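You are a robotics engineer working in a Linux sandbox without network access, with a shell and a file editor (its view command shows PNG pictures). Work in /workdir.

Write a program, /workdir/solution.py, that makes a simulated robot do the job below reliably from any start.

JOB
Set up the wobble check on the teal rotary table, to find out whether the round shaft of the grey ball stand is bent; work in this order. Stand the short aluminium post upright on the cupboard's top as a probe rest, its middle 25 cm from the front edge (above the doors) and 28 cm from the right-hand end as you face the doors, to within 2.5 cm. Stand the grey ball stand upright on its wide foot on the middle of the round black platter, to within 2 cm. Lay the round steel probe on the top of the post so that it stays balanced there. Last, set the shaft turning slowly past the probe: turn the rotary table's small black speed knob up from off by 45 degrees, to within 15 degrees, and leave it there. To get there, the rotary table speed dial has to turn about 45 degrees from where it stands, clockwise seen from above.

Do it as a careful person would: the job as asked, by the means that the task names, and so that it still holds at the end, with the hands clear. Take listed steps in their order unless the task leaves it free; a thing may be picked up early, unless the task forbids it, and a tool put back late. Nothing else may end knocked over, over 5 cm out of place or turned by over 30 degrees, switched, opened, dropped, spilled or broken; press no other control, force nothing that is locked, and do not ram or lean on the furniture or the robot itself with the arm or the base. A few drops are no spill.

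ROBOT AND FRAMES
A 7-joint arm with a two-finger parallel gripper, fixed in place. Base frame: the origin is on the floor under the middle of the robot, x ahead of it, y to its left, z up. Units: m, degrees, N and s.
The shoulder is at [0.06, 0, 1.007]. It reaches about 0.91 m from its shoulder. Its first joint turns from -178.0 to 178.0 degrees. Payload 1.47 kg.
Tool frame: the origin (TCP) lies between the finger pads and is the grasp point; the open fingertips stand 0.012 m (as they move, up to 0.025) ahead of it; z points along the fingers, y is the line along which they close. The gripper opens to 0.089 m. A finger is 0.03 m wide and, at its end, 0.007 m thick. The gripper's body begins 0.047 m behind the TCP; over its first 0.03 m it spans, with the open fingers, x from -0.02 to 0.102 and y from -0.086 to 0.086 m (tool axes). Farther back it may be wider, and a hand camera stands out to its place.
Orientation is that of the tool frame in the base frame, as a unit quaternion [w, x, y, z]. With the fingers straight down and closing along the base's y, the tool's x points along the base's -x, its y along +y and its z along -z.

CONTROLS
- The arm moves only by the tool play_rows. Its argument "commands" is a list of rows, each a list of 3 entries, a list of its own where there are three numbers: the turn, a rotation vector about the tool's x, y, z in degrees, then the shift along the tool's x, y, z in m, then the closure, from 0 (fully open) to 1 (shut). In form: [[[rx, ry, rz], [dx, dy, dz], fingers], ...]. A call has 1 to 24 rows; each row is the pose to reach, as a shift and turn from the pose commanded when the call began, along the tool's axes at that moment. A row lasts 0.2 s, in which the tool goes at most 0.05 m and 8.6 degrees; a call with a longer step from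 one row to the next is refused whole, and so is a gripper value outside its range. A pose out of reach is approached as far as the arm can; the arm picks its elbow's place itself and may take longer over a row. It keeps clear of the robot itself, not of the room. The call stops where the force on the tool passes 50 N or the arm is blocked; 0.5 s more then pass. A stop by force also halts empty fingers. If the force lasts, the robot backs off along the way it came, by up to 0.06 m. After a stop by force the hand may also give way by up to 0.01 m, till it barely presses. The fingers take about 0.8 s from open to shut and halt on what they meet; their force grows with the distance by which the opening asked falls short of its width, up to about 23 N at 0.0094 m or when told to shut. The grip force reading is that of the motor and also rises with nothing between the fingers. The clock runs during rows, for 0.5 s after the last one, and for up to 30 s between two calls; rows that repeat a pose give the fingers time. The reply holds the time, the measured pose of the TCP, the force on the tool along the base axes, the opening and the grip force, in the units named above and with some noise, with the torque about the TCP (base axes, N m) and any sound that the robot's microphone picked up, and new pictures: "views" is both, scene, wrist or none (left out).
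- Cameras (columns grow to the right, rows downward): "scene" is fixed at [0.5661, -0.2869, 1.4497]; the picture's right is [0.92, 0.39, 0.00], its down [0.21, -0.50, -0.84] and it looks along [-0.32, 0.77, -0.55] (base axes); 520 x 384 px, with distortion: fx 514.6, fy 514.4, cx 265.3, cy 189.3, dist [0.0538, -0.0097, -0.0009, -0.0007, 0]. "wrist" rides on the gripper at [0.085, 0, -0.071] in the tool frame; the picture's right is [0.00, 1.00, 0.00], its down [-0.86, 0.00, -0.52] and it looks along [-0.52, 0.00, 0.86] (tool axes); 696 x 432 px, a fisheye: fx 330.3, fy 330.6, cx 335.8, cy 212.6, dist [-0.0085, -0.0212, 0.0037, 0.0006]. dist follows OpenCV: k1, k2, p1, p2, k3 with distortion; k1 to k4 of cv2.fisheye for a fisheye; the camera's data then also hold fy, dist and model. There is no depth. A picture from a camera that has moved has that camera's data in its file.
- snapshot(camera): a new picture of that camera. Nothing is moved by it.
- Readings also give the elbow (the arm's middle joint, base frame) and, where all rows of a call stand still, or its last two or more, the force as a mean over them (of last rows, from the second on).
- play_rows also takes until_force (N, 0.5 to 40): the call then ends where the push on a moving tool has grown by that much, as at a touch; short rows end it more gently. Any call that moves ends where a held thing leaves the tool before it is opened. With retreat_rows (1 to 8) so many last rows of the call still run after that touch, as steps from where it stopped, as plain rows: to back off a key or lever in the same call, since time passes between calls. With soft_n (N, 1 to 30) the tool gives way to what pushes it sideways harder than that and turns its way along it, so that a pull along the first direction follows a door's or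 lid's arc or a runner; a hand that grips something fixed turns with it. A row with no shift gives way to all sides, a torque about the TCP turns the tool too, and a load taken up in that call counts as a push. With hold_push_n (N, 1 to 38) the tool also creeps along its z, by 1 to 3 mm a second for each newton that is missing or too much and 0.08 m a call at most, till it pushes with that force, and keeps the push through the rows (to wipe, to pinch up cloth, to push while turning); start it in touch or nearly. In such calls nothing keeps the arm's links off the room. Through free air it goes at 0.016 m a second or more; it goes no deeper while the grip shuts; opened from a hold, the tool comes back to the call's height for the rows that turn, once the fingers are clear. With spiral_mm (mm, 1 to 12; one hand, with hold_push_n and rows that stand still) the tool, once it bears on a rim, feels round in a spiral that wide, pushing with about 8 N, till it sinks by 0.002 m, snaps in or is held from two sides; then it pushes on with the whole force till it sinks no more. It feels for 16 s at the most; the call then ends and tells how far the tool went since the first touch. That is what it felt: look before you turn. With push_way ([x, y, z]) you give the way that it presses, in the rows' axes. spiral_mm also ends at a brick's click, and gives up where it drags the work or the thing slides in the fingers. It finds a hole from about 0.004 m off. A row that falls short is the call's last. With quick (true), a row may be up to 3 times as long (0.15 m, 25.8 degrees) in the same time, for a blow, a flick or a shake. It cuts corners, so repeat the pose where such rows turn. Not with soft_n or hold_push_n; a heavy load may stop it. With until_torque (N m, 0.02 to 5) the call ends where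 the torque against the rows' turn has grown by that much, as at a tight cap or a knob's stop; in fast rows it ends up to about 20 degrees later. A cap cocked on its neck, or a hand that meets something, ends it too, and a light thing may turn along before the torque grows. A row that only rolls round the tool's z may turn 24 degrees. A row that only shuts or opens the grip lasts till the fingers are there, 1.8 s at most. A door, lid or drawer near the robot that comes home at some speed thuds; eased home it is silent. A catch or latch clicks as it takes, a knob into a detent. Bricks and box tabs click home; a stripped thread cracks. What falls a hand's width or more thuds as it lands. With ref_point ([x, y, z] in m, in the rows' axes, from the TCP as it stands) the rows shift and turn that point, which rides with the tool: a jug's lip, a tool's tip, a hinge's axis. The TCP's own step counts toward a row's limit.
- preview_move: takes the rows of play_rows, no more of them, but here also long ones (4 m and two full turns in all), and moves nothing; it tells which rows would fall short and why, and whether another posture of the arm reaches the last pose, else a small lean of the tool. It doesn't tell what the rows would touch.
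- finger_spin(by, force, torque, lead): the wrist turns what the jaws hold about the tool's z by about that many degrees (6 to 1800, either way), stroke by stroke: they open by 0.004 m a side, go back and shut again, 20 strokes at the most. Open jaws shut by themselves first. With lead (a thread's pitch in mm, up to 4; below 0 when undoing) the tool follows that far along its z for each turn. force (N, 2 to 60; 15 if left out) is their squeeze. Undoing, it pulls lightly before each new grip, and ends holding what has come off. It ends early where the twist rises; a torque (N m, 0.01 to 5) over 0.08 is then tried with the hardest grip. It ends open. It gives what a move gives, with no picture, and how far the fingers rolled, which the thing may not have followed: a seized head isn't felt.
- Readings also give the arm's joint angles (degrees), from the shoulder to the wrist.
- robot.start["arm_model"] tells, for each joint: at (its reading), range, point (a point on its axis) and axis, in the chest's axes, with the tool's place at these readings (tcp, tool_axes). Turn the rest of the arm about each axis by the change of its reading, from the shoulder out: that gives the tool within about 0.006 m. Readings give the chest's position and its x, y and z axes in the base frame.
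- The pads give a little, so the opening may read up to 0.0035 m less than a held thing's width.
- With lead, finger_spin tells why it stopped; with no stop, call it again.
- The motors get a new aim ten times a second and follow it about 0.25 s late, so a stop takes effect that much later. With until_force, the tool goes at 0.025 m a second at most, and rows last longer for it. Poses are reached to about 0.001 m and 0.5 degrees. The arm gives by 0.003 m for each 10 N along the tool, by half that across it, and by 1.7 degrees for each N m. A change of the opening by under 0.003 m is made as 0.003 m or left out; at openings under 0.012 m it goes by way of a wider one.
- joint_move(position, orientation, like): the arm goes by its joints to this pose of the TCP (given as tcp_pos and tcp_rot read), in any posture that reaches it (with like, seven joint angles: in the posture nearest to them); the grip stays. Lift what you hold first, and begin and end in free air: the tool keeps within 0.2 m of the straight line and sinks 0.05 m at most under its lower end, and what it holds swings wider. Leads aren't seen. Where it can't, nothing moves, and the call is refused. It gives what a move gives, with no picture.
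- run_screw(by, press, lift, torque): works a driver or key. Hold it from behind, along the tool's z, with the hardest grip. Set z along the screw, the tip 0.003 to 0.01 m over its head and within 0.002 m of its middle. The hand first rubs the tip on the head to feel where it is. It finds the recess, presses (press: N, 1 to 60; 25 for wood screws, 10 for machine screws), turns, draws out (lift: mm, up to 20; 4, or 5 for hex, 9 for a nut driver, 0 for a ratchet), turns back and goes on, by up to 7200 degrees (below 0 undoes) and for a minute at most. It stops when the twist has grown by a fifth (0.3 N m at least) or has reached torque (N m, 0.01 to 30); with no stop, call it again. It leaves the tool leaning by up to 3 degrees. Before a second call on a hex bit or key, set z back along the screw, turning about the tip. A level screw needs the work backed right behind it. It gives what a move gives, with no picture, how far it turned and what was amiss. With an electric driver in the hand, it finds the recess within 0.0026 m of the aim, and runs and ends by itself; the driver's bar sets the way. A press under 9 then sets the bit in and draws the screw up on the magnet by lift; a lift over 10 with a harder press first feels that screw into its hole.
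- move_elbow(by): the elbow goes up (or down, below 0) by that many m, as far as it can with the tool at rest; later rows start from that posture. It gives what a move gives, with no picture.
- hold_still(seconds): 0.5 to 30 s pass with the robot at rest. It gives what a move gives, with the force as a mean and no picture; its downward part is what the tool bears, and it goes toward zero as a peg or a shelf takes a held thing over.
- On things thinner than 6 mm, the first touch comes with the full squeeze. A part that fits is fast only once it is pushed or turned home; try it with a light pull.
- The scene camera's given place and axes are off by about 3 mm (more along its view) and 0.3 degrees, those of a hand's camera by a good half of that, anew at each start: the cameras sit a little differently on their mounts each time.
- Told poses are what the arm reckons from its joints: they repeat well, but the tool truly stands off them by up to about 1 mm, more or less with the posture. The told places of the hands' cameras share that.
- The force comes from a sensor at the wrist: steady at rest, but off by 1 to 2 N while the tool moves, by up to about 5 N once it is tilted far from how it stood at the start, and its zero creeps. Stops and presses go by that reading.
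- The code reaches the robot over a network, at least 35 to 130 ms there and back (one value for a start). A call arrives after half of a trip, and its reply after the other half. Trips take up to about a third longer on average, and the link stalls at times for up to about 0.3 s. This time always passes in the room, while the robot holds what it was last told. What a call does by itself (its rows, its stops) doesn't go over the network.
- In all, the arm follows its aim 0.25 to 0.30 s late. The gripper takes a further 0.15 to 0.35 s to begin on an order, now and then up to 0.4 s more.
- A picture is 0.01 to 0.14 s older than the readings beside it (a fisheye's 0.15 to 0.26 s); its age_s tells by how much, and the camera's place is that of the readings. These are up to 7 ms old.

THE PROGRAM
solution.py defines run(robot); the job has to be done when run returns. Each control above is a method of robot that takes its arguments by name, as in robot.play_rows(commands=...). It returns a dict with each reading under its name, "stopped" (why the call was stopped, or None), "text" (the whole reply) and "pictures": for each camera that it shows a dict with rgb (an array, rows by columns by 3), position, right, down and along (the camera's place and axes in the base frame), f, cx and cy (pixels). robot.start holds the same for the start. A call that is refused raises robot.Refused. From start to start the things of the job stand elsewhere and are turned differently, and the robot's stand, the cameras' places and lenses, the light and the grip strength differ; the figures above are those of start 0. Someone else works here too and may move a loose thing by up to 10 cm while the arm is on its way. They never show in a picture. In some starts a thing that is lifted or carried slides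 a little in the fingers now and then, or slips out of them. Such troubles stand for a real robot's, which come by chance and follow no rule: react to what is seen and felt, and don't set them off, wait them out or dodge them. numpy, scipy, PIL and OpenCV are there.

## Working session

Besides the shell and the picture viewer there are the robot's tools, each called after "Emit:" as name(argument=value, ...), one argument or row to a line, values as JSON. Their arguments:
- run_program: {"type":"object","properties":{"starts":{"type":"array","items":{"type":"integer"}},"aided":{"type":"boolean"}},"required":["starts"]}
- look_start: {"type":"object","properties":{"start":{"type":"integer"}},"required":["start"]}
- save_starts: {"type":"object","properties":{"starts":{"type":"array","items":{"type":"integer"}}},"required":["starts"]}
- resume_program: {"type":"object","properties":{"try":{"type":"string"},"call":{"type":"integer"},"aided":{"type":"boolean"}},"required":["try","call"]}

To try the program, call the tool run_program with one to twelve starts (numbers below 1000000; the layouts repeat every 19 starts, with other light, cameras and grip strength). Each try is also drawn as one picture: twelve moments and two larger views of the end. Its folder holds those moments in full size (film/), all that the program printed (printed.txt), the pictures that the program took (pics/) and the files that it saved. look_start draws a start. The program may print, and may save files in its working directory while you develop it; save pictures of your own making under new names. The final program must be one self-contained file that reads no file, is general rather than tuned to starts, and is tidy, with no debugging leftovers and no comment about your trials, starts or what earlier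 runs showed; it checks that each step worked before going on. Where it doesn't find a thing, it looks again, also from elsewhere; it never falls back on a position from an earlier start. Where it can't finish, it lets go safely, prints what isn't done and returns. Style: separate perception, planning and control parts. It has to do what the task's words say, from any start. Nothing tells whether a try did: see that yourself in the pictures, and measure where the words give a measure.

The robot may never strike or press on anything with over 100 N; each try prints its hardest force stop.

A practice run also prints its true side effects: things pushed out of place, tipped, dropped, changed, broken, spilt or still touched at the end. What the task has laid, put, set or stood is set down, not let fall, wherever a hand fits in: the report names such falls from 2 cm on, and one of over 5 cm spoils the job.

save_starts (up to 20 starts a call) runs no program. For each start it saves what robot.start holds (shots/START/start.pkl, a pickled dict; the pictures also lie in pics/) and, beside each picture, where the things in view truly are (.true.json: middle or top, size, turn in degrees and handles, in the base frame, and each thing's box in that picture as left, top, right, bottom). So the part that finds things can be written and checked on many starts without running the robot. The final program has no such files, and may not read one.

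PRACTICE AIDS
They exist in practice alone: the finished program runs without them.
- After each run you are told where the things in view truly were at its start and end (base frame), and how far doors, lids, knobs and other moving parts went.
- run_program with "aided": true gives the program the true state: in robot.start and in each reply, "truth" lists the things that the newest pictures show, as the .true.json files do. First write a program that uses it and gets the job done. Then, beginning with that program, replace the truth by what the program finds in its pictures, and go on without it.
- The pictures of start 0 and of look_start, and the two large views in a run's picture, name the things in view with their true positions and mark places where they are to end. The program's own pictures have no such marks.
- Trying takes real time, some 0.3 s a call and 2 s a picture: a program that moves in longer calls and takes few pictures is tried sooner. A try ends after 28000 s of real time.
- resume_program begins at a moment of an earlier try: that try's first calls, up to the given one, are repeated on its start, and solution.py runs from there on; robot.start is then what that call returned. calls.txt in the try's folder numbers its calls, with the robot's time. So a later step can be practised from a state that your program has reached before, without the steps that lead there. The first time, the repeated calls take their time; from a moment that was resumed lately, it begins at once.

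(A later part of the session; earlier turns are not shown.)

Emit:
run_program(
  starts=[100,101,102,103,104,105,106,107,108,109,110,111],
)

```text
start 100: the program ran to its end; ended at 167 s after 89 calls; force stops 0; side effects: none; picture: runs/013_start100/film.png
truly, at the start (base frame, m): short aluminium post middle [0.485, 0.247, 0.924], turned 90.0 degrees; side cupboard top top [0.506, 0.72, 0.82], turned -90.0 degrees; grey ball stand middle [0.404, 0.366, 0.851], turned 18.0 degrees; platter top top [0.525, 0.22, 0.884], turned 180.0 degrees; steel probe middle [0.34, 0.381, 0.828], turned 81.0 degrees; short post top top [0.485, 0.247, 0.964], turned 78.0 degrees; rotary table speed dial middle [0.4, 0.22, 0.887], turned to 0.0 degrees (shut 0.0, open 180.0)
truly, at the end (base frame, m): short aluminium post middle [0.526, 0.349, 0.86], turned 90.0 degrees; side cupboard top top [0.506, 0.72, 0.82], turned -90.0 degrees; grey ball stand middle [0.524, 0.219, 0.915], turned 6.0 degrees; platter top top [0.525, 0.22, 0.884], turned -180.0 degrees; steel probe middle [0.528, 0.348, 0.908], turned 90.0 degrees; short post top top [0.526, 0.349, 0.9], turned 78.0 degrees; rotary table speed dial middle [0.4, 0.22, 0.887], turned to 45.1 degrees (shut 0.0, open 180.0); rotary table platter middle [0.525, 0.22, 0.88], turned to 0.3 degrees (shut 0.0, open 360.0); rotary table middle [0.48, 0.22, 0.847], turned 180.0 degrees; rotary table plug middle [0.738, 0.36, 0.95], turned -90.0 degrees; rotary table cord middle [0.681, 0.304, 0.845]; charger plug middle [0.738, 0.5, 0.95], turned -90.0 degrees; right charger spring contact middle [0.396, 0.512, 0.844], slid to -0.0 (shut 0.0, open 0.003); battery charger middle [0.42, 0.54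, 0.833], turned 180.0 degrees; charger cord middle [0.624, 0.53, 0.84]; left charger spring contact middle [0.397, 0.568, 0.844], slid to -0.0 (shut 0.0, open 0.003)
truly, parts that move: rotary table speed dial turns from 0 (shut) to 180 (open) degrees: 0 at the start, 0 to 45.1 on the way, 45.1 at the end; rotary table platter turns from 0 (shut) to 360 (open) degrees: -0 at the start, -0.7 to 0.4 on the way, 0.3 at the end; right charger spring contact slides from 0 (shut) to 3 (open) mm: -0 at the start, -0 to -0 on the way, -0 at the end; left charger spring contact slides from 0 (shut) to 3 (open) mm: -0 at the start, -0 to -0 on the way, -0 at the end; right side cupboard door turns from 0 (shut) to 108 (open) degrees: 0 at the start, 0 to 0 on the way, 0 at the end
The wobble check is set up.; real 224; 0 slips

start 101: the program ran to its end; ended at 176 s after 91 calls; force stops 0; side effects: none; picture: runs/013_start101/film.png
truly, at the start (base frame, m): short aluminium post middle [0.513, 0.244, 0.924], turned -17.0 degrees; side cupboard top top [0.506, 0.72, 0.82], turned -90.0 degrees; grey ball stand middle [0.479, 0.436, 0.851], turned -13.0 degrees; platter top top [0.525, 0.22, 0.884], turned 180.0 degrees; steel probe middle [0.352, 0.413, 0.828], turned -4.0 degrees; short post top top [0.513, 0.244, 0.964], turned -29.0 degrees; rotary table speed dial middle [0.4, 0.22, 0.887], turned to 0.0 degrees (shut 0.0, open 180.0); battery charger middle [0.42, 0.54, 0.833], turned 180.0 degrees; rotary table middle [0.48, 0.22, 0.847], turned 180.0 degrees; rotary table platter middle [0.525, 0.22, 0.88], turned to -0.0 degrees (shut 0.0, open 360.0); white rechargeable battery middle [0.37, 0.672, 0.831], turned 180.0 degrees
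truly, at the end (base frame, m): short aluminium post middle [0.527, 0.35, 0.86], turned -1.0 degrees; side cupboard top top [0.506, 0.72, 0.82], turned -90.0 degrees; grey ball stand middle [0.526, 0.22, 0.915], turned -28.0 degrees; platter top top [0.525, 0.22, 0.884], turned 180.0 degrees; steel probe middle [0.529, 0.346, 0.908], turned 90.0 degrees; short post top top [0.527, 0.35, 0.9], turned -13.0 degrees; rotary table speed dial middle [0.4, 0.22, 0.887], turned to 44.6 degrees (shut 0.0, open 180.0); rotary table platter middle [0.525, 0.22, 0.88], turned to -0.3 degrees (shut 0.0, open 360.0); rotary table middle [0.48, 0.22, 0.847], turned 180.0 degrees; rotary table plug middle [0.738, 0.36, 0.95], turned -90.0 degrees; rotary table cord middle [0.681, 0.304, 0.845]; charger plug middle [0.738, 0.5, 0.95], turned -90.0 degrees; right charger spring contact middle [0.396, 0.512, 0.844], slid to -0.0 (shut 0.0, open 0.003); battery charger middle [0.42, 0.54, 0.833], turned 180.0 degrees; charger cord middle [0.624, 0.53, 0.84]
truly, parts that move: rotary table speed dial turns from 0 (shut) to 180 (open) degrees: 0 at the start, 0 to 44.6 on the way, 44.6 at the end; rotary table platter turns from 0 (shut) to 360 (open) degrees: -0 at the start, -1.1 to -0 on the way, -0.3 at the end; left charger spring contact slides from 0 (shut) to 3 (open) mm: -0 at the start, -0 to -0 on the way, -0 at the end; right charger spring contact slides from 0 (shut) to 3 (open) mm: -0 at the start, -0 to -0 on the way, -0 at the end
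The wobble check is set up.; real 213; 0 slips

start 102: the program ran to its end; ended at 175 s after 91 calls; force stops 0; side effects: none; picture: runs/013_start102/film.png
truly, at the start (base frame, m): short aluminium post middle [0.579, 0.227, 0.924], turned 111.0 degrees; side cupboard top top [0.506, 0.72, 0.82], turned -90.0 degrees; grey ball stand middle [0.494, 0.42, 0.851], turned -73.0 degrees; platter top top [0.525, 0.22, 0.884], turned 180.0 degrees; steel probe middle [0.4, 0.401, 0.828], turned -76.0 degrees; short post top top [0.579, 0.227, 0.964], turned 99.0 degrees; rotary table speed dial middle [0.4, 0.22, 0.887], turned to 0.0 degrees (shut 0.0, open 180.0); rotary table platter middle [0.525, 0.22, 0.88], turned to -0.0 degrees (shut 0.0, open 360.0); rotary table middle [0.48, 0.22, 0.847], turned 180.0 degrees
truly, at the end (base frame, m): short aluminium post middle [0.526, 0.351, 0.86], turned 90.0 degrees; side cupboard top top [0.506, 0.72, 0.82], turned -90.0 degrees; grey ball stand middle [0.525, 0.218, 0.915], turned -88.0 degrees; platter top top [0.525, 0.22, 0.884], turned 180.0 degrees; steel probe middle [0.527, 0.349, 0.908], turned -90.0 degrees; short post top top [0.526, 0.351, 0.9], turned 78.0 degrees; rotary table speed dial middle [0.4, 0.22, 0.887], turned to 45.2 degrees (shut 0.0, open 180.0); rotary table platter middle [0.525, 0.22, 0.88], turned to -0.3 degrees (shut 0.0, open 360.0); rotary table middle [0.48, 0.22, 0.847], turned -180.0 degrees; rotary table plug middle [0.738, 0.36, 0.95], turned -90.0 degrees; rotary table cord middle [0.681, 0.304, 0.845]; charger plug middle [0.738, 0.5, 0.95], turned -90.0 degrees; right charger spring contact middle [0.396, 0.512, 0.844], slid to -0.0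 (shut 0.0, open 0.003); battery charger middle [0.42, 0.54, 0.833], turned -180.0 degrees; charger cord middle [0.623, 0.53, 0.84]; left charger spring contact middle [0.396, 0.568, 0.844], slid to -0.0 (shut 0.0, open 0.003)
truly, parts that move: rotary table speed dial turns from 0 (shut) to 180 (open) degrees: 0 at the start, 0 to 45.2 on the way, 45.2 at the end; rotary table platter turns from 0 (shut) to 360 (open) degrees: -0 at the start, -0.3 to -0 on the way, -0.3 at the end; right charger spring contact slides from 0 (shut) to 3 (open) mm: -0 at the start, -0 to -0 on the way, -0 at the end; left charger spring contact slides from 0 (shut) to 3 (open) mm: -0 at the start, -0 to -0 on the way, -0 at the end; right side cupboard door turns from 0 (shut) to 108 (open) degrees: 0 at the start, 0 to 0 on the way, 0 at the end
The wobble check is set up.; real 218; 0 slips

start 103: the program ran to its end; ended at 209 s after 107 calls; force stops 0; side effects: none; picture: runs/013_start103/film.png
truly, at the start (base frame, m): short aluminium post middle [0.497, 0.219, 0.924], turned -72.0 degrees; side cupboard top top [0.506, 0.72, 0.82], turned -90.0 degrees; grey ball stand middle [0.457, 0.398, 0.851], turned -79.0 degrees; platter top top [0.525, 0.22, 0.884], turned 180.0 degrees; steel probe middle [0.392, 0.39, 0.828], turned 101.0 degrees; short post top top [0.497, 0.219, 0.964], turned -84.0 degrees; rotary table speed dial middle [0.4, 0.22, 0.887], turned to 0.0 degrees (shut 0.0, open 180.0)
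truly, at the end (base frame, m): short aluminium post middle [0.526, 0.353, 0.86], turned -90.0 degrees; side cupboard top top [0.506, 0.72, 0.82], turned -90.0 degrees; grey ball stand middle [0.525, 0.221, 0.915], turned -158.0 degrees; platter top top [0.525, 0.22, 0.884], turned -180.0 degrees; steel probe middle [0.526, 0.351, 0.908], turned 90.0 degrees; short post top top [0.526, 0.353, 0.9], turned -102.0 degrees; rotary table speed dial middle [0.4, 0.22, 0.887], turned to 44.6 degrees (shut 0.0, open 180.0); rotary table platter middle [0.525, 0.22, 0.88], turned to 0.2 degrees (shut 0.0, open 360.0); rotary table middle [0.48, 0.22, 0.847], turned 180.0 degrees; rotary table plug middle [0.738, 0.36, 0.95], turned -90.0 degrees; rotary table cord middle [0.681, 0.304, 0.845]; charger plug middle [0.738, 0.5, 0.95], turned -90.0 degrees; right charger spring contact middle [0.396, 0.512, 0.844], slid to -0.0 (shut 0.0, open 0.003); battery charger middle [0.42, 0.54, 0.833], turned 180.0 degrees; charger cord middle [0.624, 0.53, 0.84]; left charger spring contact middle [0.396, 0.568, 0.844], slid to -0.0 (shut 0.0, open 0.003)
truly, parts that move: rotary table speed dial turns from 0 (shut) to 180 (open) degrees: 0 at the start, 0 to 44.7 on the way, 44.6 at the end; rotary table platter turns from 0 (shut) to 360 (open) degrees: 0 at the start, -0.3 to 0.3 on the way, 0.2 at the end; left charger spring contact slides from 0 (shut) to 3 (open) mm: -0 at the start, -0 to -0 on the way, -0 at the end; right charger spring contact slides from 0 (shut) to 3 (open) mm: -0 at the start, -0 to -0 on the way, -0 at the end; right side cupboard door turns from 0 (shut) to 108 (open) degrees: 0 at the start, 0 to 0 on the way, 0 at the end
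The wobble check is set up.; real 224; 1 slips

start 104: the program ran to its end; ended at 174 s after 91 calls; force stops 0; side effects: none; picture: runs/013_start104/film.png
truly, at the start (base frame, m): short aluminium post middle [0.522, 0.154, 0.924], turned -53.0 degrees; side cupboard top top [0.506, 0.67, 0.82], turned -90.0 degrees; grey ball stand middle [0.446, 0.327, 0.851], turned 107.0 degrees; platter top top [0.525, 0.17, 0.884], turned 180.0 degrees; steel probe middle [0.371, 0.333, 0.828], turned 110.0 degrees; short post top top [0.522, 0.154, 0.964], turned -65.0 degrees; rotary table speed dial middle [0.4, 0.17, 0.887], turned to 0.0 degrees (shut 0.0, open 180.0); rotary table platter middle [0.525, 0.17, 0.88], turned to 0.0 degrees (shut 0.0, open 360.0); rotary table middle [0.48, 0.17, 0.847], turned 180.0 degrees
truly, at the end (base frame, m): short aluminium post middle [0.526, 0.3, 0.86], turned 0.0 degrees; side cupboard top top [0.506, 0.67, 0.82], turned -90.0 degrees; grey ball stand middle [0.524, 0.169, 0.915], turned 77.0 degrees; platter top top [0.525, 0.17, 0.884], turned -179.0 degrees; steel probe middle [0.525, 0.297, 0.908], turned 90.0 degrees; short post top top [0.526, 0.3, 0.9], turned -12.0 degrees; rotary table speed dial middle [0.4, 0.17, 0.887], turned to 44.6 degrees (shut 0.0, open 180.0); rotary table platter middle [0.525, 0.17, 0.88], turned to 0.9 degrees (shut 0.0, open 360.0); rotary table middle [0.48, 0.17, 0.847], turned 180.0 degrees; rotary table plug middle [0.738, 0.31, 0.95], turned -90.0 degrees; rotary table cord middle [0.681, 0.254, 0.845]; charger plug middle [0.738, 0.45, 0.95], turned -90.0 degrees; right charger spring contact middle [0.396, 0.462, 0.844], slid to -0.0 (shut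 0.0, open 0.003); battery charger middle [0.42, 0.49, 0.833], turned 180.0 degrees; charger cord middle [0.624, 0.48, 0.84]; left charger spring contact middle [0.396, 0.518, 0.844], slid to -0.0 (shut 0.0, open 0.003)
truly, parts that move: rotary table speed dial turns from 0 (shut) to 180 (open) degrees: 0 at the start, 0 to 44.6 on the way, 44.6 at the end; rotary table platter turns from 0 (shut) to 360 (open) degrees: 0 at the start, 0 to 0.9 on the way, 0.9 at the end; right charger spring contact slides from 0 (shut) to 3 (open) mm: -0 at the start, -0 to -0 on the way, -0 at the end; left charger spring contact slides from 0 (shut) to 3 (open) mm: -0 at the start, -0 to -0 on the way, -0 at the end; right side cupboard door turns from 0 (shut) to 108 (open) degrees: 0 at the start, 0 to 0 on the way, 0 at the end
The wobble check is set up.; real 219; 0 slips

start 105: the program ran to its end; ended at 175 s after 91 calls; force stops 0; side effects: none; picture: runs/013_start105/film.png
truly, at the start (base frame, m): short aluminium post middle [0.519, 0.277, 0.924], turned 84.0 degrees; side cupboard top top [0.506, 0.72, 0.82], turned -90.0 degrees; grey ball stand middle [0.462, 0.382, 0.851], turned -148.0 degrees; platter top top [0.525, 0.22, 0.884], turned 180.0 degrees; steel probe middle [0.384, 0.402, 0.828], turned -86.0 degrees; short post top top [0.519, 0.277, 0.964], turned 72.0 degrees; rotary table speed dial middle [0.4, 0.22, 0.887], turned to 0.0 degrees (shut 0.0, open 180.0); rotary table platter middle [0.525, 0.22, 0.88], turned to -0.0 degrees (shut 0.0, open 360.0); rotary table middle [0.48, 0.22, 0.847], turned 180.0 degrees; right charger spring contact middle [0.396, 0.512, 0.844], slid to -0.0 (shut 0.0, open 0.003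); battery charger middle [0.42, 0.54, 0.833], turned -180.0 degrees
truly, at the end (base frame, m): short aluminium post middle [0.526, 0.348, 0.86], turned 90.0 degrees; side cupboard top top [0.506, 0.72, 0.82], turned -90.0 degrees; grey ball stand middle [0.525, 0.22, 0.915], turned -163.0 degrees; platter top top [0.525, 0.22, 0.884], turned -178.0 degrees; steel probe middle [0.525, 0.348, 0.908], turned -90.0 degrees; short post top top [0.526, 0.348, 0.9], turned 78.0 degrees; rotary table speed dial middle [0.4, 0.22, 0.887], turned to 45.1 degrees (shut 0.0, open 180.0); rotary table platter middle [0.525, 0.22, 0.88], turned to 2.3 degrees (shut 0.0, open 360.0); rotary table middle [0.48, 0.22, 0.847], turned 180.0 degrees; rotary table plug middle [0.738, 0.36, 0.95], turned -90.0 degrees; rotary table cord middle [0.681, 0.304, 0.845]; charger plug middle [0.738, 0.5, 0.95], turned -90.0 degrees; right charger spring contact middle [0.396, 0.512, 0.844], slid to -0.0 (shut 0.0, open 0.003); battery charger middle [0.42, 0.54, 0.833], turned -180.0 degrees; charger cord middle [0.623, 0.53, 0.84]; left charger spring contact middle [0.396, 0.568, 0.844], slid to -0.0 (shut 0.0, open 0.003)
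truly, parts that move: rotary table speed dial turns from 0 (shut) to 180 (open) degrees: 0 at the start, 0 to 45.1 on the way, 45.1 at the end; rotary table platter turns from 0 (shut) to 360 (open) degrees: -0 at the start, -0 to 2.3 on the way, 2.3 at the end; right charger spring contact slides from 0 (shut) to 3 (open) mm: -0 at the start, -0 to -0 on the way, -0 at the end; left charger spring contact slides from 0 (shut) to 3 (open) mm: -0 at the start, -0 to -0 on the way, -0 at the end; right side cupboard door turns from 0 (shut) to 108 (open) degrees: 0 at the start, 0 to 0 on the way, 0 at the end
The wobble check is set up.; real 215; 0 slips

start 106: the program ran to its end; ended at 200 s after 101 calls; force stops 0; side effects: none; picture: runs/013_start106/film.png
truly, at the start (base frame, m): short aluminium post middle [0.5, 0.263, 0.924], turned 147.0 degrees; side cupboard top top [0.506, 0.72, 0.82], turned -90.0 degrees; grey ball stand middle [0.439, 0.352, 0.851], turned 84.0 degrees; platter top top [0.525, 0.22, 0.884], turned 180.0 degrees; steel probe middle [0.315, 0.389, 0.828], turned 145.0 degrees; short post top top [0.5, 0.263, 0.964], turned 135.0 degrees; rotary table speed dial middle [0.4, 0.22, 0.887], turned to 0.0 degrees (shut 0.0, open 180.0); rotary table platter middle [0.525, 0.22, 0.88], turned to -0.0 degrees (shut 0.0, open 360.0); rotary table middle [0.48, 0.22, 0.847], turned 180.0 degrees
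truly, at the end (base frame, m): short aluminium post middle [0.526, 0.35, 0.86], turned 180.0 degrees; side cupboard top top [0.506, 0.72, 0.82], turned -90.0 degrees; grey ball stand middle [0.525, 0.217, 0.915], turned 70.0 degrees; platter top top [0.525, 0.22, 0.884], turned 180.0 degrees; steel probe middle [0.527, 0.348, 0.908], turned 90.0 degrees; short post top top [0.526, 0.35, 0.9], turned 168.0 degrees; rotary table speed dial middle [0.4, 0.22, 0.887], turned to 45.0 degrees (shut 0.0, open 180.0); rotary table platter middle [0.525, 0.22, 0.88], turned to -0.1 degrees (shut 0.0, open 360.0); rotary table middle [0.48, 0.22, 0.847], turned 180.0 degrees; rotary table plug middle [0.738, 0.36, 0.95], turned -90.0 degrees; rotary table cord middle [0.681, 0.304, 0.845]; charger plug middle [0.738, 0.5, 0.95], turned -90.0 degrees; right charger spring contact middle [0.396, 0.512, 0.844], slid to -0.0 (shut 0.0, open 0.003); battery charger middle [0.42, 0.54, 0.833], turned 180.0 degrees; charger cord middle [0.624, 0.53, 0.84]; left charger spring contact middle [0.397, 0.568, 0.844], slid to -0.0 (shut 0.0, open 0.003)
truly, parts that move: rotary table speed dial turns from 0 (shut) to 180 (open) degrees: 0 at the start, 0 to 45 on the way, 45 at the end; rotary table platter turns from 0 (shut) to 360 (open) degrees: -0 at the start, -0.9 to -0 on the way, -0.1 at the end; right charger spring contact slides from 0 (shut) to 3 (open) mm: -0 at the start, -0 to -0 on the way, -0 at the end; left charger spring contact slides from 0 (shut) to 3 (open) mm: -0 at the start, -0 to -0 on the way, -0 at the end; right side cupboard door turns from 0 (shut) to 108 (open) degrees: 0 at the start, 0 to 0 on the way, 0 at the end
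probe is not where it was seen.; The wobble check is set up.; real 245; 0 slips

start 107: the program ran to its end; ended at 174 s after 89 calls; force stops 0; side effects: none; picture: runs/013_start107/film.png
truly, at the start (base frame, m): short aluminium post middle [0.522, 0.246, 0.924], turned 132.0 degrees; side cupboard top top [0.506, 0.72, 0.82], turned -90.0 degrees; grey ball stand middle [0.482, 0.429, 0.851], turned -77.0 degrees; platter top top [0.525, 0.22, 0.884], turned 180.0 degrees; steel probe middle [0.368, 0.394, 0.828], turned 13.0 degrees; short post top top [0.522, 0.246, 0.964], turned 120.0 degrees; rotary table speed dial middle [0.4, 0.22, 0.887], turned to 0.0 degrees (shut 0.0, open 180.0)
truly, at the end (base frame, m): short aluminium post middle [0.525, 0.352, 0.86], turned -180.0 degrees; side cupboard top top [0.506, 0.72, 0.82], turned -90.0 degrees; grey ball stand middle [0.524, 0.222, 0.915], turned -92.0 degrees; platter top top [0.525, 0.22, 0.884], turned 180.0 degrees; steel probe middle [0.523, 0.353, 0.908], turned 90.0 degrees; short post top top [0.525, 0.352, 0.9], turned 168.0 degrees; rotary table speed dial middle [0.4, 0.22, 0.887], turned to 44.1 degrees (shut 0.0, open 180.0); rotary table platter middle [0.525, 0.22, 0.88], turned to -0.5 degrees (shut 0.0, open 360.0); rotary table middle [0.48, 0.22, 0.847], turned -180.0 degrees; rotary table plug middle [0.738, 0.36, 0.95], turned -90.0 degrees; rotary table cord middle [0.681, 0.304, 0.845]; right charger spring contact middle [0.396, 0.512, 0.844], slid to -0.0 (shut 0.0, open 0.003); charger plug middle [0.738, 0.5, 0.95], turned -90.0 degrees; battery charger middle [0.42, 0.54, 0.833], turned -180.0 degrees; charger cord middle [0.623,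 0.53, 0.84]; left charger spring contact middle [0.396, 0.568, 0.844], slid to -0.0 (shut 0.0, open 0.003)
truly, parts that move: rotary table speed dial turns from 0 (shut) to 180 (open) degrees: 0 at the start, 0 to 44.1 on the way, 44.1 at the end; rotary table platter turns from 0 (shut) to 360 (open) degrees: -0 at the start, -1 to -0 on the way, -0.5 at the end; left charger spring contact slides from 0 (shut) to 3 (open) mm: -0 at the start, -0 to -0 on the way, -0 at the end; right charger spring contact slides from 0 (shut) to 3 (open) mm: -0 at the start, -0 to -0 on the way, -0 at the end
The wobble check is set up.; real 216; 0 slips

start 108: the program ran to its end; ended at 228 s after 120 calls; force stops 0; side effects: none; picture: runs/013_start108/film.png
truly, at the start (base frame, m): short aluminium post middle [0.489, 0.221, 0.924], turned -20.0 degrees; side cupboard top top [0.506, 0.72, 0.82], turned -90.0 degrees; grey ball stand middle [0.432, 0.392, 0.851], turned -56.0 degrees; platter top top [0.525, 0.22, 0.884], turned 180.0 degrees; steel probe middle [0.35, 0.4, 0.828], turned -90.0 degrees; short post top top [0.489, 0.221, 0.964], turned -32.0 degrees; rotary table speed dial middle [0.4, 0.22, 0.887], turned to 0.0 degrees (shut 0.0, open 180.0); rotary table platter middle [0.525, 0.22, 0.88], turned to -0.0 degrees (shut 0.0, open 360.0); rotary table middle [0.48, 0.22, 0.847], turned 180.0 degrees; battery charger middle [0.42, 0.54, 0.833], turned 180.0 degrees
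truly, at the end (base frame, m): short aluminium post middle [0.525, 0.351, 0.86], turned 0.0 degrees; side cupboard top top [0.506, 0.72, 0.82], turned -90.0 degrees; grey ball stand middle [0.525, 0.221, 0.915], turned -73.0 degrees; platter top top [0.525, 0.22, 0.884], turned -179.0 degrees; steel probe middle [0.527, 0.352, 0.908], turned -90.0 degrees; short post top top [0.525, 0.351, 0.9], turned -12.0 degrees; rotary table speed dial middle [0.4, 0.22, 0.887], turned to 46.3 degrees (shut 0.0, open 180.0); rotary table platter middle [0.525, 0.22, 0.88], turned to 1.1 degrees (shut 0.0, open 360.0); rotary table middle [0.48, 0.22, 0.847], turned 180.0 degrees; rotary table plug middle [0.738, 0.36, 0.95], turned -90.0 degrees; rotary table cord middle [0.681, 0.304, 0.845]; charger plug middle [0.738, 0.5, 0.95], turned -90.0 degrees; right charger spring contact middle [0.396, 0.512, 0.844], slid to -0.0 (shut 0.0, open 0.003); battery charger middle [0.42, 0.54, 0.833], turned 180.0 degrees; charger cord middle [0.624, 0.53, 0.84]; left charger spring contact middle [0.397, 0.568, 0.844], slid to -0.0 (shut 0.0, open 0.003)
truly, parts that move: rotary table speed dial turns from 0 (shut) to 180 (open) degrees: 0 at the start, 0 to 46.3 on the way, 46.3 at the end; rotary table platter turns from 0 (shut) to 360 (open) degrees: -0 at the start, -0 to 1.1 on the way, 1.1 at the end; right charger spring contact slides from 0 (shut) to 3 (open) mm: -0 at the start, -0 to -0 on the way, -0 at the end; left charger spring contact slides from 0 (shut) to 3 (open) mm: -0 at the start, -0 to -0 on the way, -0 at the end
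ball stand is not where it was see; The wobble check is set up.; real 256; 1 slips

start 109: the program ran to its end; ended at 216 s after 109 calls; force stops 0; side effects: none; picture: runs/013_start109/film.png
truly, at the start (base frame, m): short aluminium post middle [0.525, 0.22, 0.924], turned 180.0 degrees; side cupboard top top [0.506, 0.72, 0.82], turned -90.0 degrees; grey ball stand middle [0.482, 0.426, 0.851], turned 162.0 degrees; platter top top [0.525, 0.22, 0.884], turned 180.0 degrees; steel probe middle [0.395, 0.409, 0.828], turned 42.0 degrees; short post top top [0.525, 0.22, 0.964], turned 168.0 degrees; rotary table speed dial middle [0.4, 0.22, 0.887], turned to 0.0 degrees (shut 0.0, open 180.0); rotary table platter middle [0.525, 0.22, 0.88], turned to -0.0 degrees (shut 0.0, open 360.0); rotary table middle [0.48, 0.22, 0.847], turned 180.0 degrees
truly, at the end (base frame, m): short aluminium post middle [0.526, 0.351, 0.86], turned -180.0 degrees; side cupboard top top [0.506, 0.72, 0.82], turned -90.0 degrees; grey ball stand middle [0.525, 0.221, 0.915], turned 147.0 degrees; platter top top [0.525, 0.22, 0.884], turned 180.0 degrees; steel probe middle [0.527, 0.349, 0.908], turned 90.0 degrees; short post top top [0.526, 0.351, 0.9], turned 168.0 degrees; rotary table speed dial middle [0.4, 0.22, 0.887], turned to 45.6 degrees (shut 0.0, open 180.0); rotary table platter middle [0.525, 0.22, 0.88], turned to -0.4 degrees (shut 0.0, open 360.0); rotary table middle [0.48, 0.22, 0.847], turned -180.0 degrees; rotary table plug middle [0.738, 0.36, 0.95], turned -90.0 degrees; rotary table cord middle [0.681, 0.304, 0.845]; charger plug middle [0.738, 0.5, 0.95], turned -90.0 degrees; right charger spring contact middle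 [0.396, 0.512, 0.844], slid to -0.0 (shut 0.0, open 0.003); battery charger middle [0.42, 0.54, 0.833], turned -180.0 degrees; charger cord middle [0.623, 0.53, 0.84]; left charger spring contact middle [0.396, 0.568, 0.844], slid to -0.0 (shut 0.0, open 0.003)
truly, parts that move: rotary table speed dial turns from 0 (shut) to 180 (open) degrees: 0 at the start, 0 to 45.6 on the way, 45.6 at the end; rotary table platter turns from 0 (shut) to 360 (open) degrees: -0 at the start, -0.4 to 0.4 on the way, -0.4 at the end; left charger spring contact slides from 0 (shut) to 3 (open) mm: -0 at the start, -0 to -0 on the way, -0 at the end; right charger spring contact slides from 0 (shut) to 3 (open) mm: -0 at the start, -0 to -0 on the way, -0 at the end
The wobble check is set up.; real 248; 1 slips

start 110: the program ran to its end; ended at 173 s after 91 calls; force stops 0; side effects: none; picture: runs/013_start110/film.png
truly, at the start (base frame, m): short aluminium post middle [0.525, 0.253, 0.924], turned 156.0 degrees; side cupboard top top [0.506, 0.72, 0.82], turned -90.0 degrees; grey ball stand middle [0.454, 0.356, 0.851], turned -157.0 degrees; platter top top [0.525, 0.22, 0.884], turned 180.0 degrees; steel probe middle [0.35, 0.4, 0.828], turned -90.0 degrees; short post top top [0.525, 0.253, 0.964], turned 144.0 degrees; rotary table speed dial middle [0.4, 0.22, 0.887], turned to 0.0 degrees (shut 0.0, open 180.0); rotary table platter middle [0.525, 0.22, 0.88], turned to -0.0 degrees (shut 0.0, open 360.0); rotary table middle [0.48, 0.22, 0.847], turned 180.0 degrees; rotary table plug middle [0.738, 0.36, 0.95], turned -90.0 degrees; rotary table cord middle [0.681, 0.304, 0.845]; right charger spring contact middle [0.396,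 0.512, 0.844], slid to -0.0 (shut 0.0, open 0.003)
truly, at the end (base frame, m): short aluminium post middle [0.527, 0.354, 0.86], turned 180.0 degrees; side cupboard top top [0.506, 0.72, 0.82], turned -90.0 degrees; grey ball stand middle [0.527, 0.22, 0.915], turned -172.0 degrees; platter top top [0.525, 0.22, 0.884], turned 177.0 degrees; steel probe middle [0.529, 0.355, 0.908], turned -90.0 degrees; short post top top [0.527, 0.354, 0.9], turned 168.0 degrees; rotary table speed dial middle [0.4, 0.22, 0.887], turned to 45.4 degrees (shut 0.0, open 180.0); rotary table platter middle [0.525, 0.22, 0.88], turned to -2.5 degrees (shut 0.0, open 360.0); rotary table middle [0.48, 0.22, 0.847], turned 180.0 degrees; rotary table plug middle [0.738, 0.36, 0.95], turned -90.0 degrees; rotary table cord middle [0.681, 0.304, 0.845]; right charger spring contact middle [0.396, 0.512, 0.844], slid to -0.0 (shut 0.0, open 0.003); charger plug middle [0.738, 0.5, 0.95], turned -90.0 degrees; battery charger middle [0.42, 0.54, 0.833], turned 180.0 degrees; charger cord middle [0.624, 0.53, 0.84]; left charger spring contact middle [0.397, 0.568, 0.844], slid to -0.0 (shut 0.0, open 0.003)
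truly, parts that move: rotary table speed dial turns from 0 (shut) to 180 (open) degrees: 0 at the start, 0 to 45.4 on the way, 45.4 at the end; rotary table platter turns from 0 (shut) to 360 (open) degrees: -0 at the start, -2.5 to -0 on the way, -2.5 at the end; right charger spring contact slides from 0 (shut) to 3 (open) mm: -0 at the start, -0 to -0 on the way, -0 at the end; left charger spring contact slides from 0 (shut) to 3 (open) mm: -0 at the start, -0 to -0 on the way, -0 at the end; right side cupboard door turns from 0 (shut) to 108 (open) degrees: 0 at the start, 0 to 0 on the way, 0 at the end
The wobble check is set up.; real 209; 0 slips

start 111: the program ran to its end; ended at 172 s after 92 calls; force stops 0; side effects: none; picture: runs/013_start111/film.png
truly, at the start (base frame, m): short aluminium post middle [0.575, 0.282, 0.924], turned 73.0 degrees; side cupboard top top [0.202, 0.584, 0.82], turned -45.0 degrees; grey ball stand middle [0.396, 0.365, 0.851], turned 121.0 degrees; platter top top [0.569, 0.244, 0.884], turned -135.0 degrees; steel probe middle [0.344, 0.271, 0.828], turned -131.0 degrees; short post top top [0.575, 0.282, 0.964], turned 61.0 degrees; rotary table speed dial middle [0.481, 0.156, 0.887], turned to 0.0 degrees (shut 0.0, open 180.0); battery charger middle [0.269, 0.396, 0.833], turned -135.0 degrees; rotary table platter middle [0.569, 0.244, 0.88], turned to -0.0 degrees (shut 0.0, open 360.0)
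truly, at the end (base frame, m): short aluminium post middle [0.478, 0.335, 0.86], turned 45.0 degrees; side cupboard top top [0.202, 0.584, 0.82], turned -45.0 degrees; grey ball stand middle [0.568, 0.245, 0.915], turned 106.0 degrees; platter top top [0.569, 0.244, 0.884], turned -135.0 degrees; steel probe middle [0.477, 0.334, 0.908], turned -45.0 degrees; short post top top [0.478, 0.335, 0.9], turned 33.0 degrees; rotary table speed dial middle [0.481, 0.156, 0.887], turned to 44.2 degrees (shut 0.0, open 180.0); rotary table platter middle [0.569, 0.244, 0.88], turned to 0.5 degrees (shut 0.0, open 360.0); rotary table middle [0.537, 0.212, 0.847], turned -135.0 degrees; rotary table plug middle [0.621, 0.494, 0.95], turned -45.0 degrees; rotary table cord middle [0.619, 0.414, 0.845]; charger plug middle [0.522, 0.593, 0.95], turned -45.0 degrees; battery charger middle [0.269, 0.396, 0.833], turned -135.0 degrees; charger cord middle [0.419, 0.533, 0.84]; left charger spring contact middle [0.232, 0.399, 0.844], slid to -0.0 (shut 0.0, open 0.003)
truly, parts that move: rotary table speed dial turns from 0 (shut) to 180 (open) degrees: 0 at the start, 0 to 44.2 on the way, 44.2 at the end; rotary table platter turns from 0 (shut) to 360 (open) degrees: -0 at the start, -0 to 0.5 on the way, 0.5 at the end; right charger spring contact slides from 0 (shut) to 3 (open) mm: -0 at the start, -0 to -0 on the way, -0 at the end; left charger spring contact slides from 0 (shut) to 3 (open) mm: -0 at the start, -0 to -0 on the way, -0 at the end
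The wobble check is set up.; real 212; 0 slips
```

```bash
cd /workdir; for s in 103 108 109; do echo == $s; grep -B4 -A12 "slipped" runs/013_start$s/log.txt | grep -v -E "set_opening<views|fly<views|rise_to<views|SNAP" | sed -E 's/ q\[[^]]*\]//' | cut -c1-200; done; grep -B4 -A10 "not where" runs/013_start108/log.txt | grep -v -E "set_opening<views|fly<views|rise_to<views" | cut -c1-200
```

```text
== 103
      refit ball stand [0.456,0.399,0.85] ax[0.0,0.0,1.0] 0.93
36 feel_down<take<bring t79.2 p[0.4572,0.3973,0.867] a[120.0,-0.0,0.0] F[-0.2,-0.1,0.2] w0.0544   
37 set_opening<close_on<take<bring t80.8 p[0.4572,0.3971,0.8667] a[120.0,-0.0,0.0] F[-0.3,0.0,0.1] w0.0256   
38 rise_to<carry<put<bring t83.5 p[0.4574,0.3963,0.9936] a[120.0,0.0,-0.0] F[-0.1,-0.3,-0.2] w0.0 STOP stopped in row 9: the held thing left the tool; the commande thud 
Trouble: the ball stand slipped out of the fingers.
39 set_opening<release<let_go t84.8 p[0.4573,0.3962,0.9935] a[120.0,0.0,-0.0] F[0.0,-0.4,-0.3] w0.006   
40 set_opening<release<let_go t86.1 p[0.4573,0.3962,0.9935] a[120.0,0.0,-0.0] F[0.0,-0.2,-0.3] w0.014   
41 rise_to<let_go t88.0 p[0.4571,0.3964,1.0708] a[120.0,0.0,-0.0] F[-0.1,-0.1,-0.2] w0.014   
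      refit post [0.525,0.353,0.859] ax[0.0,0.0,1.0] 0.74
      refit probe [0.391,0.392,0.827] ax[-0.2,0.98,0.0] 0.81
      search ball stand 2s [0.414,0.451,0.85] ax[0.0,0.0,1.0] 0.92 | [0.414,0.451,0.85] ax[0.0,0.0,1.0] 0.92 | [0.414,0.451,0.85] ax[0.0,0.0,1.0] 0.92
47 preview every row is in reach
== 108
70 feel_down<take<bring t143.2 p[0.3538,0.4005,0.8435] a[87.0,0.0,0.0] F[-0.6,-0.1,0.8] w0.046 STOP stopped in row 3: the force on the tool changed by as much a  
71 move<take<bring t144.0 p[0.3536,0.4003,0.8467] a[87.0,0.0,-0.0] F[-0.3,0.2,0.1] w0.046   
72 set_opening<close_on<take<bring t145.3 p[0.3537,0.3999,0.8476] a[87.0,-0.0,-0.0] F[-0.6,-0.1,1.6] w0.0156   
73 rise_to<carry<put<bring t146.8 p[0.3534,0.3999,0.9165] a[87.0,-0.0,-0.0] F[-0.2,0.2,0.0] w0.0 STOP stopped in row 5: the held thing left the tool; the commande  
Trouble: the probe slipped out of the fingers.
74 set_opening<release<let_go t148.3 p[0.3535,0.4,0.9166] a[87.0,-0.0,-0.0] F[-0.2,0.3,0.1] w0.006   
75 set_opening<release<let_go t149.5 p[0.3535,0.4,0.9166] a[87.0,-0.0,-0.0] F[-0.2,0.4,0.2] w0.014   
76 rise_to<let_go t152.1 p[0.3534,0.3993,1.0636] a[87.0,-0.0,-0.0] F[0.1,0.4,0.0] w0.014   
      refit post [0.528,0.35,0.858] ax[0.0,0.0,1.0] 0.77
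      refit ball stand [0.527,0.221,0.913] ax[0.0,0.0,1.0] 0.88
      search probe 4s [0.349,0.391,0.826] ax[0.01,1.0,0.0] 0.88 | [0.35,0.392,0.826] ax[-0.06,1.0,0.0] 0.83 | [0.353,0.4,0.826] ax[-0.23,0.97,0.0] 0.57
82 preview every row is in reach
== 109
59 feel_down<take<bring t130.4 p[0.3976,0.4112,0.8433] a[43.0,-0.0,0.0] F[-0.2,-0.1,0.6] w0.046 STOP stopped in row 3: the force on the tool changed by as much a  
60 move<take<bring t131.2 p[0.3974,0.4111,0.8467] a[43.0,-0.0,0.0] F[0.0,-0.1,-0.2] w0.046   
61 set_opening<close_on<take<bring t132.7 p[0.3969,0.4116,0.8469] a[43.0,-0.0,-0.0] F[0.1,0.1,0.0] w0.016   
62 rise_to<carry<put<bring t134.3 p[0.3972,0.411,0.9175] a[43.0,-0.0,-0.0] F[0.2,0.2,-0.3] w0.0 STOP stopped in row 6: the held thing left the tool; the commande  
Trouble: the probe slipped out of the fingers.
63 set_opening<release<let_go t135.3 p[0.397,0.4115,0.9177] a[43.0,-0.0,-0.0] F[0.1,0.1,-0.3] w0.0061   
64 set_opening<release<let_go t136.6 p[0.397,0.4114,0.9177] a[43.0,-0.0,-0.0] F[0.1,0.1,-0.5] w0.0141   
65 rise_to<let_go t139.4 p[0.3967,0.4111,1.07] a[43.0,-0.0,-0.0] F[-0.1,0.1,-0.3] w0.0141   
      refit post [0.527,0.352,0.859] ax[0.0,0.0,1.0] 0.78
      refit ball stand [0.525,0.222,0.914] ax[0.0,0.0,1.0] 0.89
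      search probe 3s [0.43,0.365,0.827] ax[0.74,0.67,0.0] 0.81 | [0.428,0.367,0.827] ax[0.74,0.67,0.0] 0.81 | [0.476,0.522,0.827] ax[-0.01,1.0,0.0] 0.49
71 preview every row is in reach
      refit ball stand [0.435,0.391,0.849] ax[0.0,0.0,1.0] 0.93
34 move<take<bring t76.1 p[0.4345,0.391,0.9122] a[120.0,-0.0,0.0] F[0.1,0.1,0.1] w0.0544 q[55,17,-9,105,3,59,-76]   
35 SNAP 9 view<look<take<bring 
      refit ball stand [0.434,0.39,0.849] ax[0.0,0.0,1.0] 0.00
Trouble: the ball stand is not where it was seen.
36 rise_to<let_go t79.0 p[0.4343,0.3899,1.0634] a[120.0,-0.0,0.0] F[0.0,0.1,0.1] w0.0544 q[53,13,-8,85,2,82,-75]   
39 SNAP 10 view<views_from<survey 
41 SNAP 11 view<views_from<survey 
      refit post [0.526,0.351,0.858] ax[0.0,0.0,1.0] 0.80
      refit probe [0.354,0.399,0.826] ax[0.01,1.0,0.0] 0.94
      search ball stand 1s [0.516,0.414,0.849] ax[0.0,0.0,1.0] 0.83 | [0.516,0.414,0.849] ax[0.0,0.0,1.0] 0.83 | [0.516,0.414,0.849] ax[0.0,0.0,1.0] 0.83
42 preview every row is in reach
```

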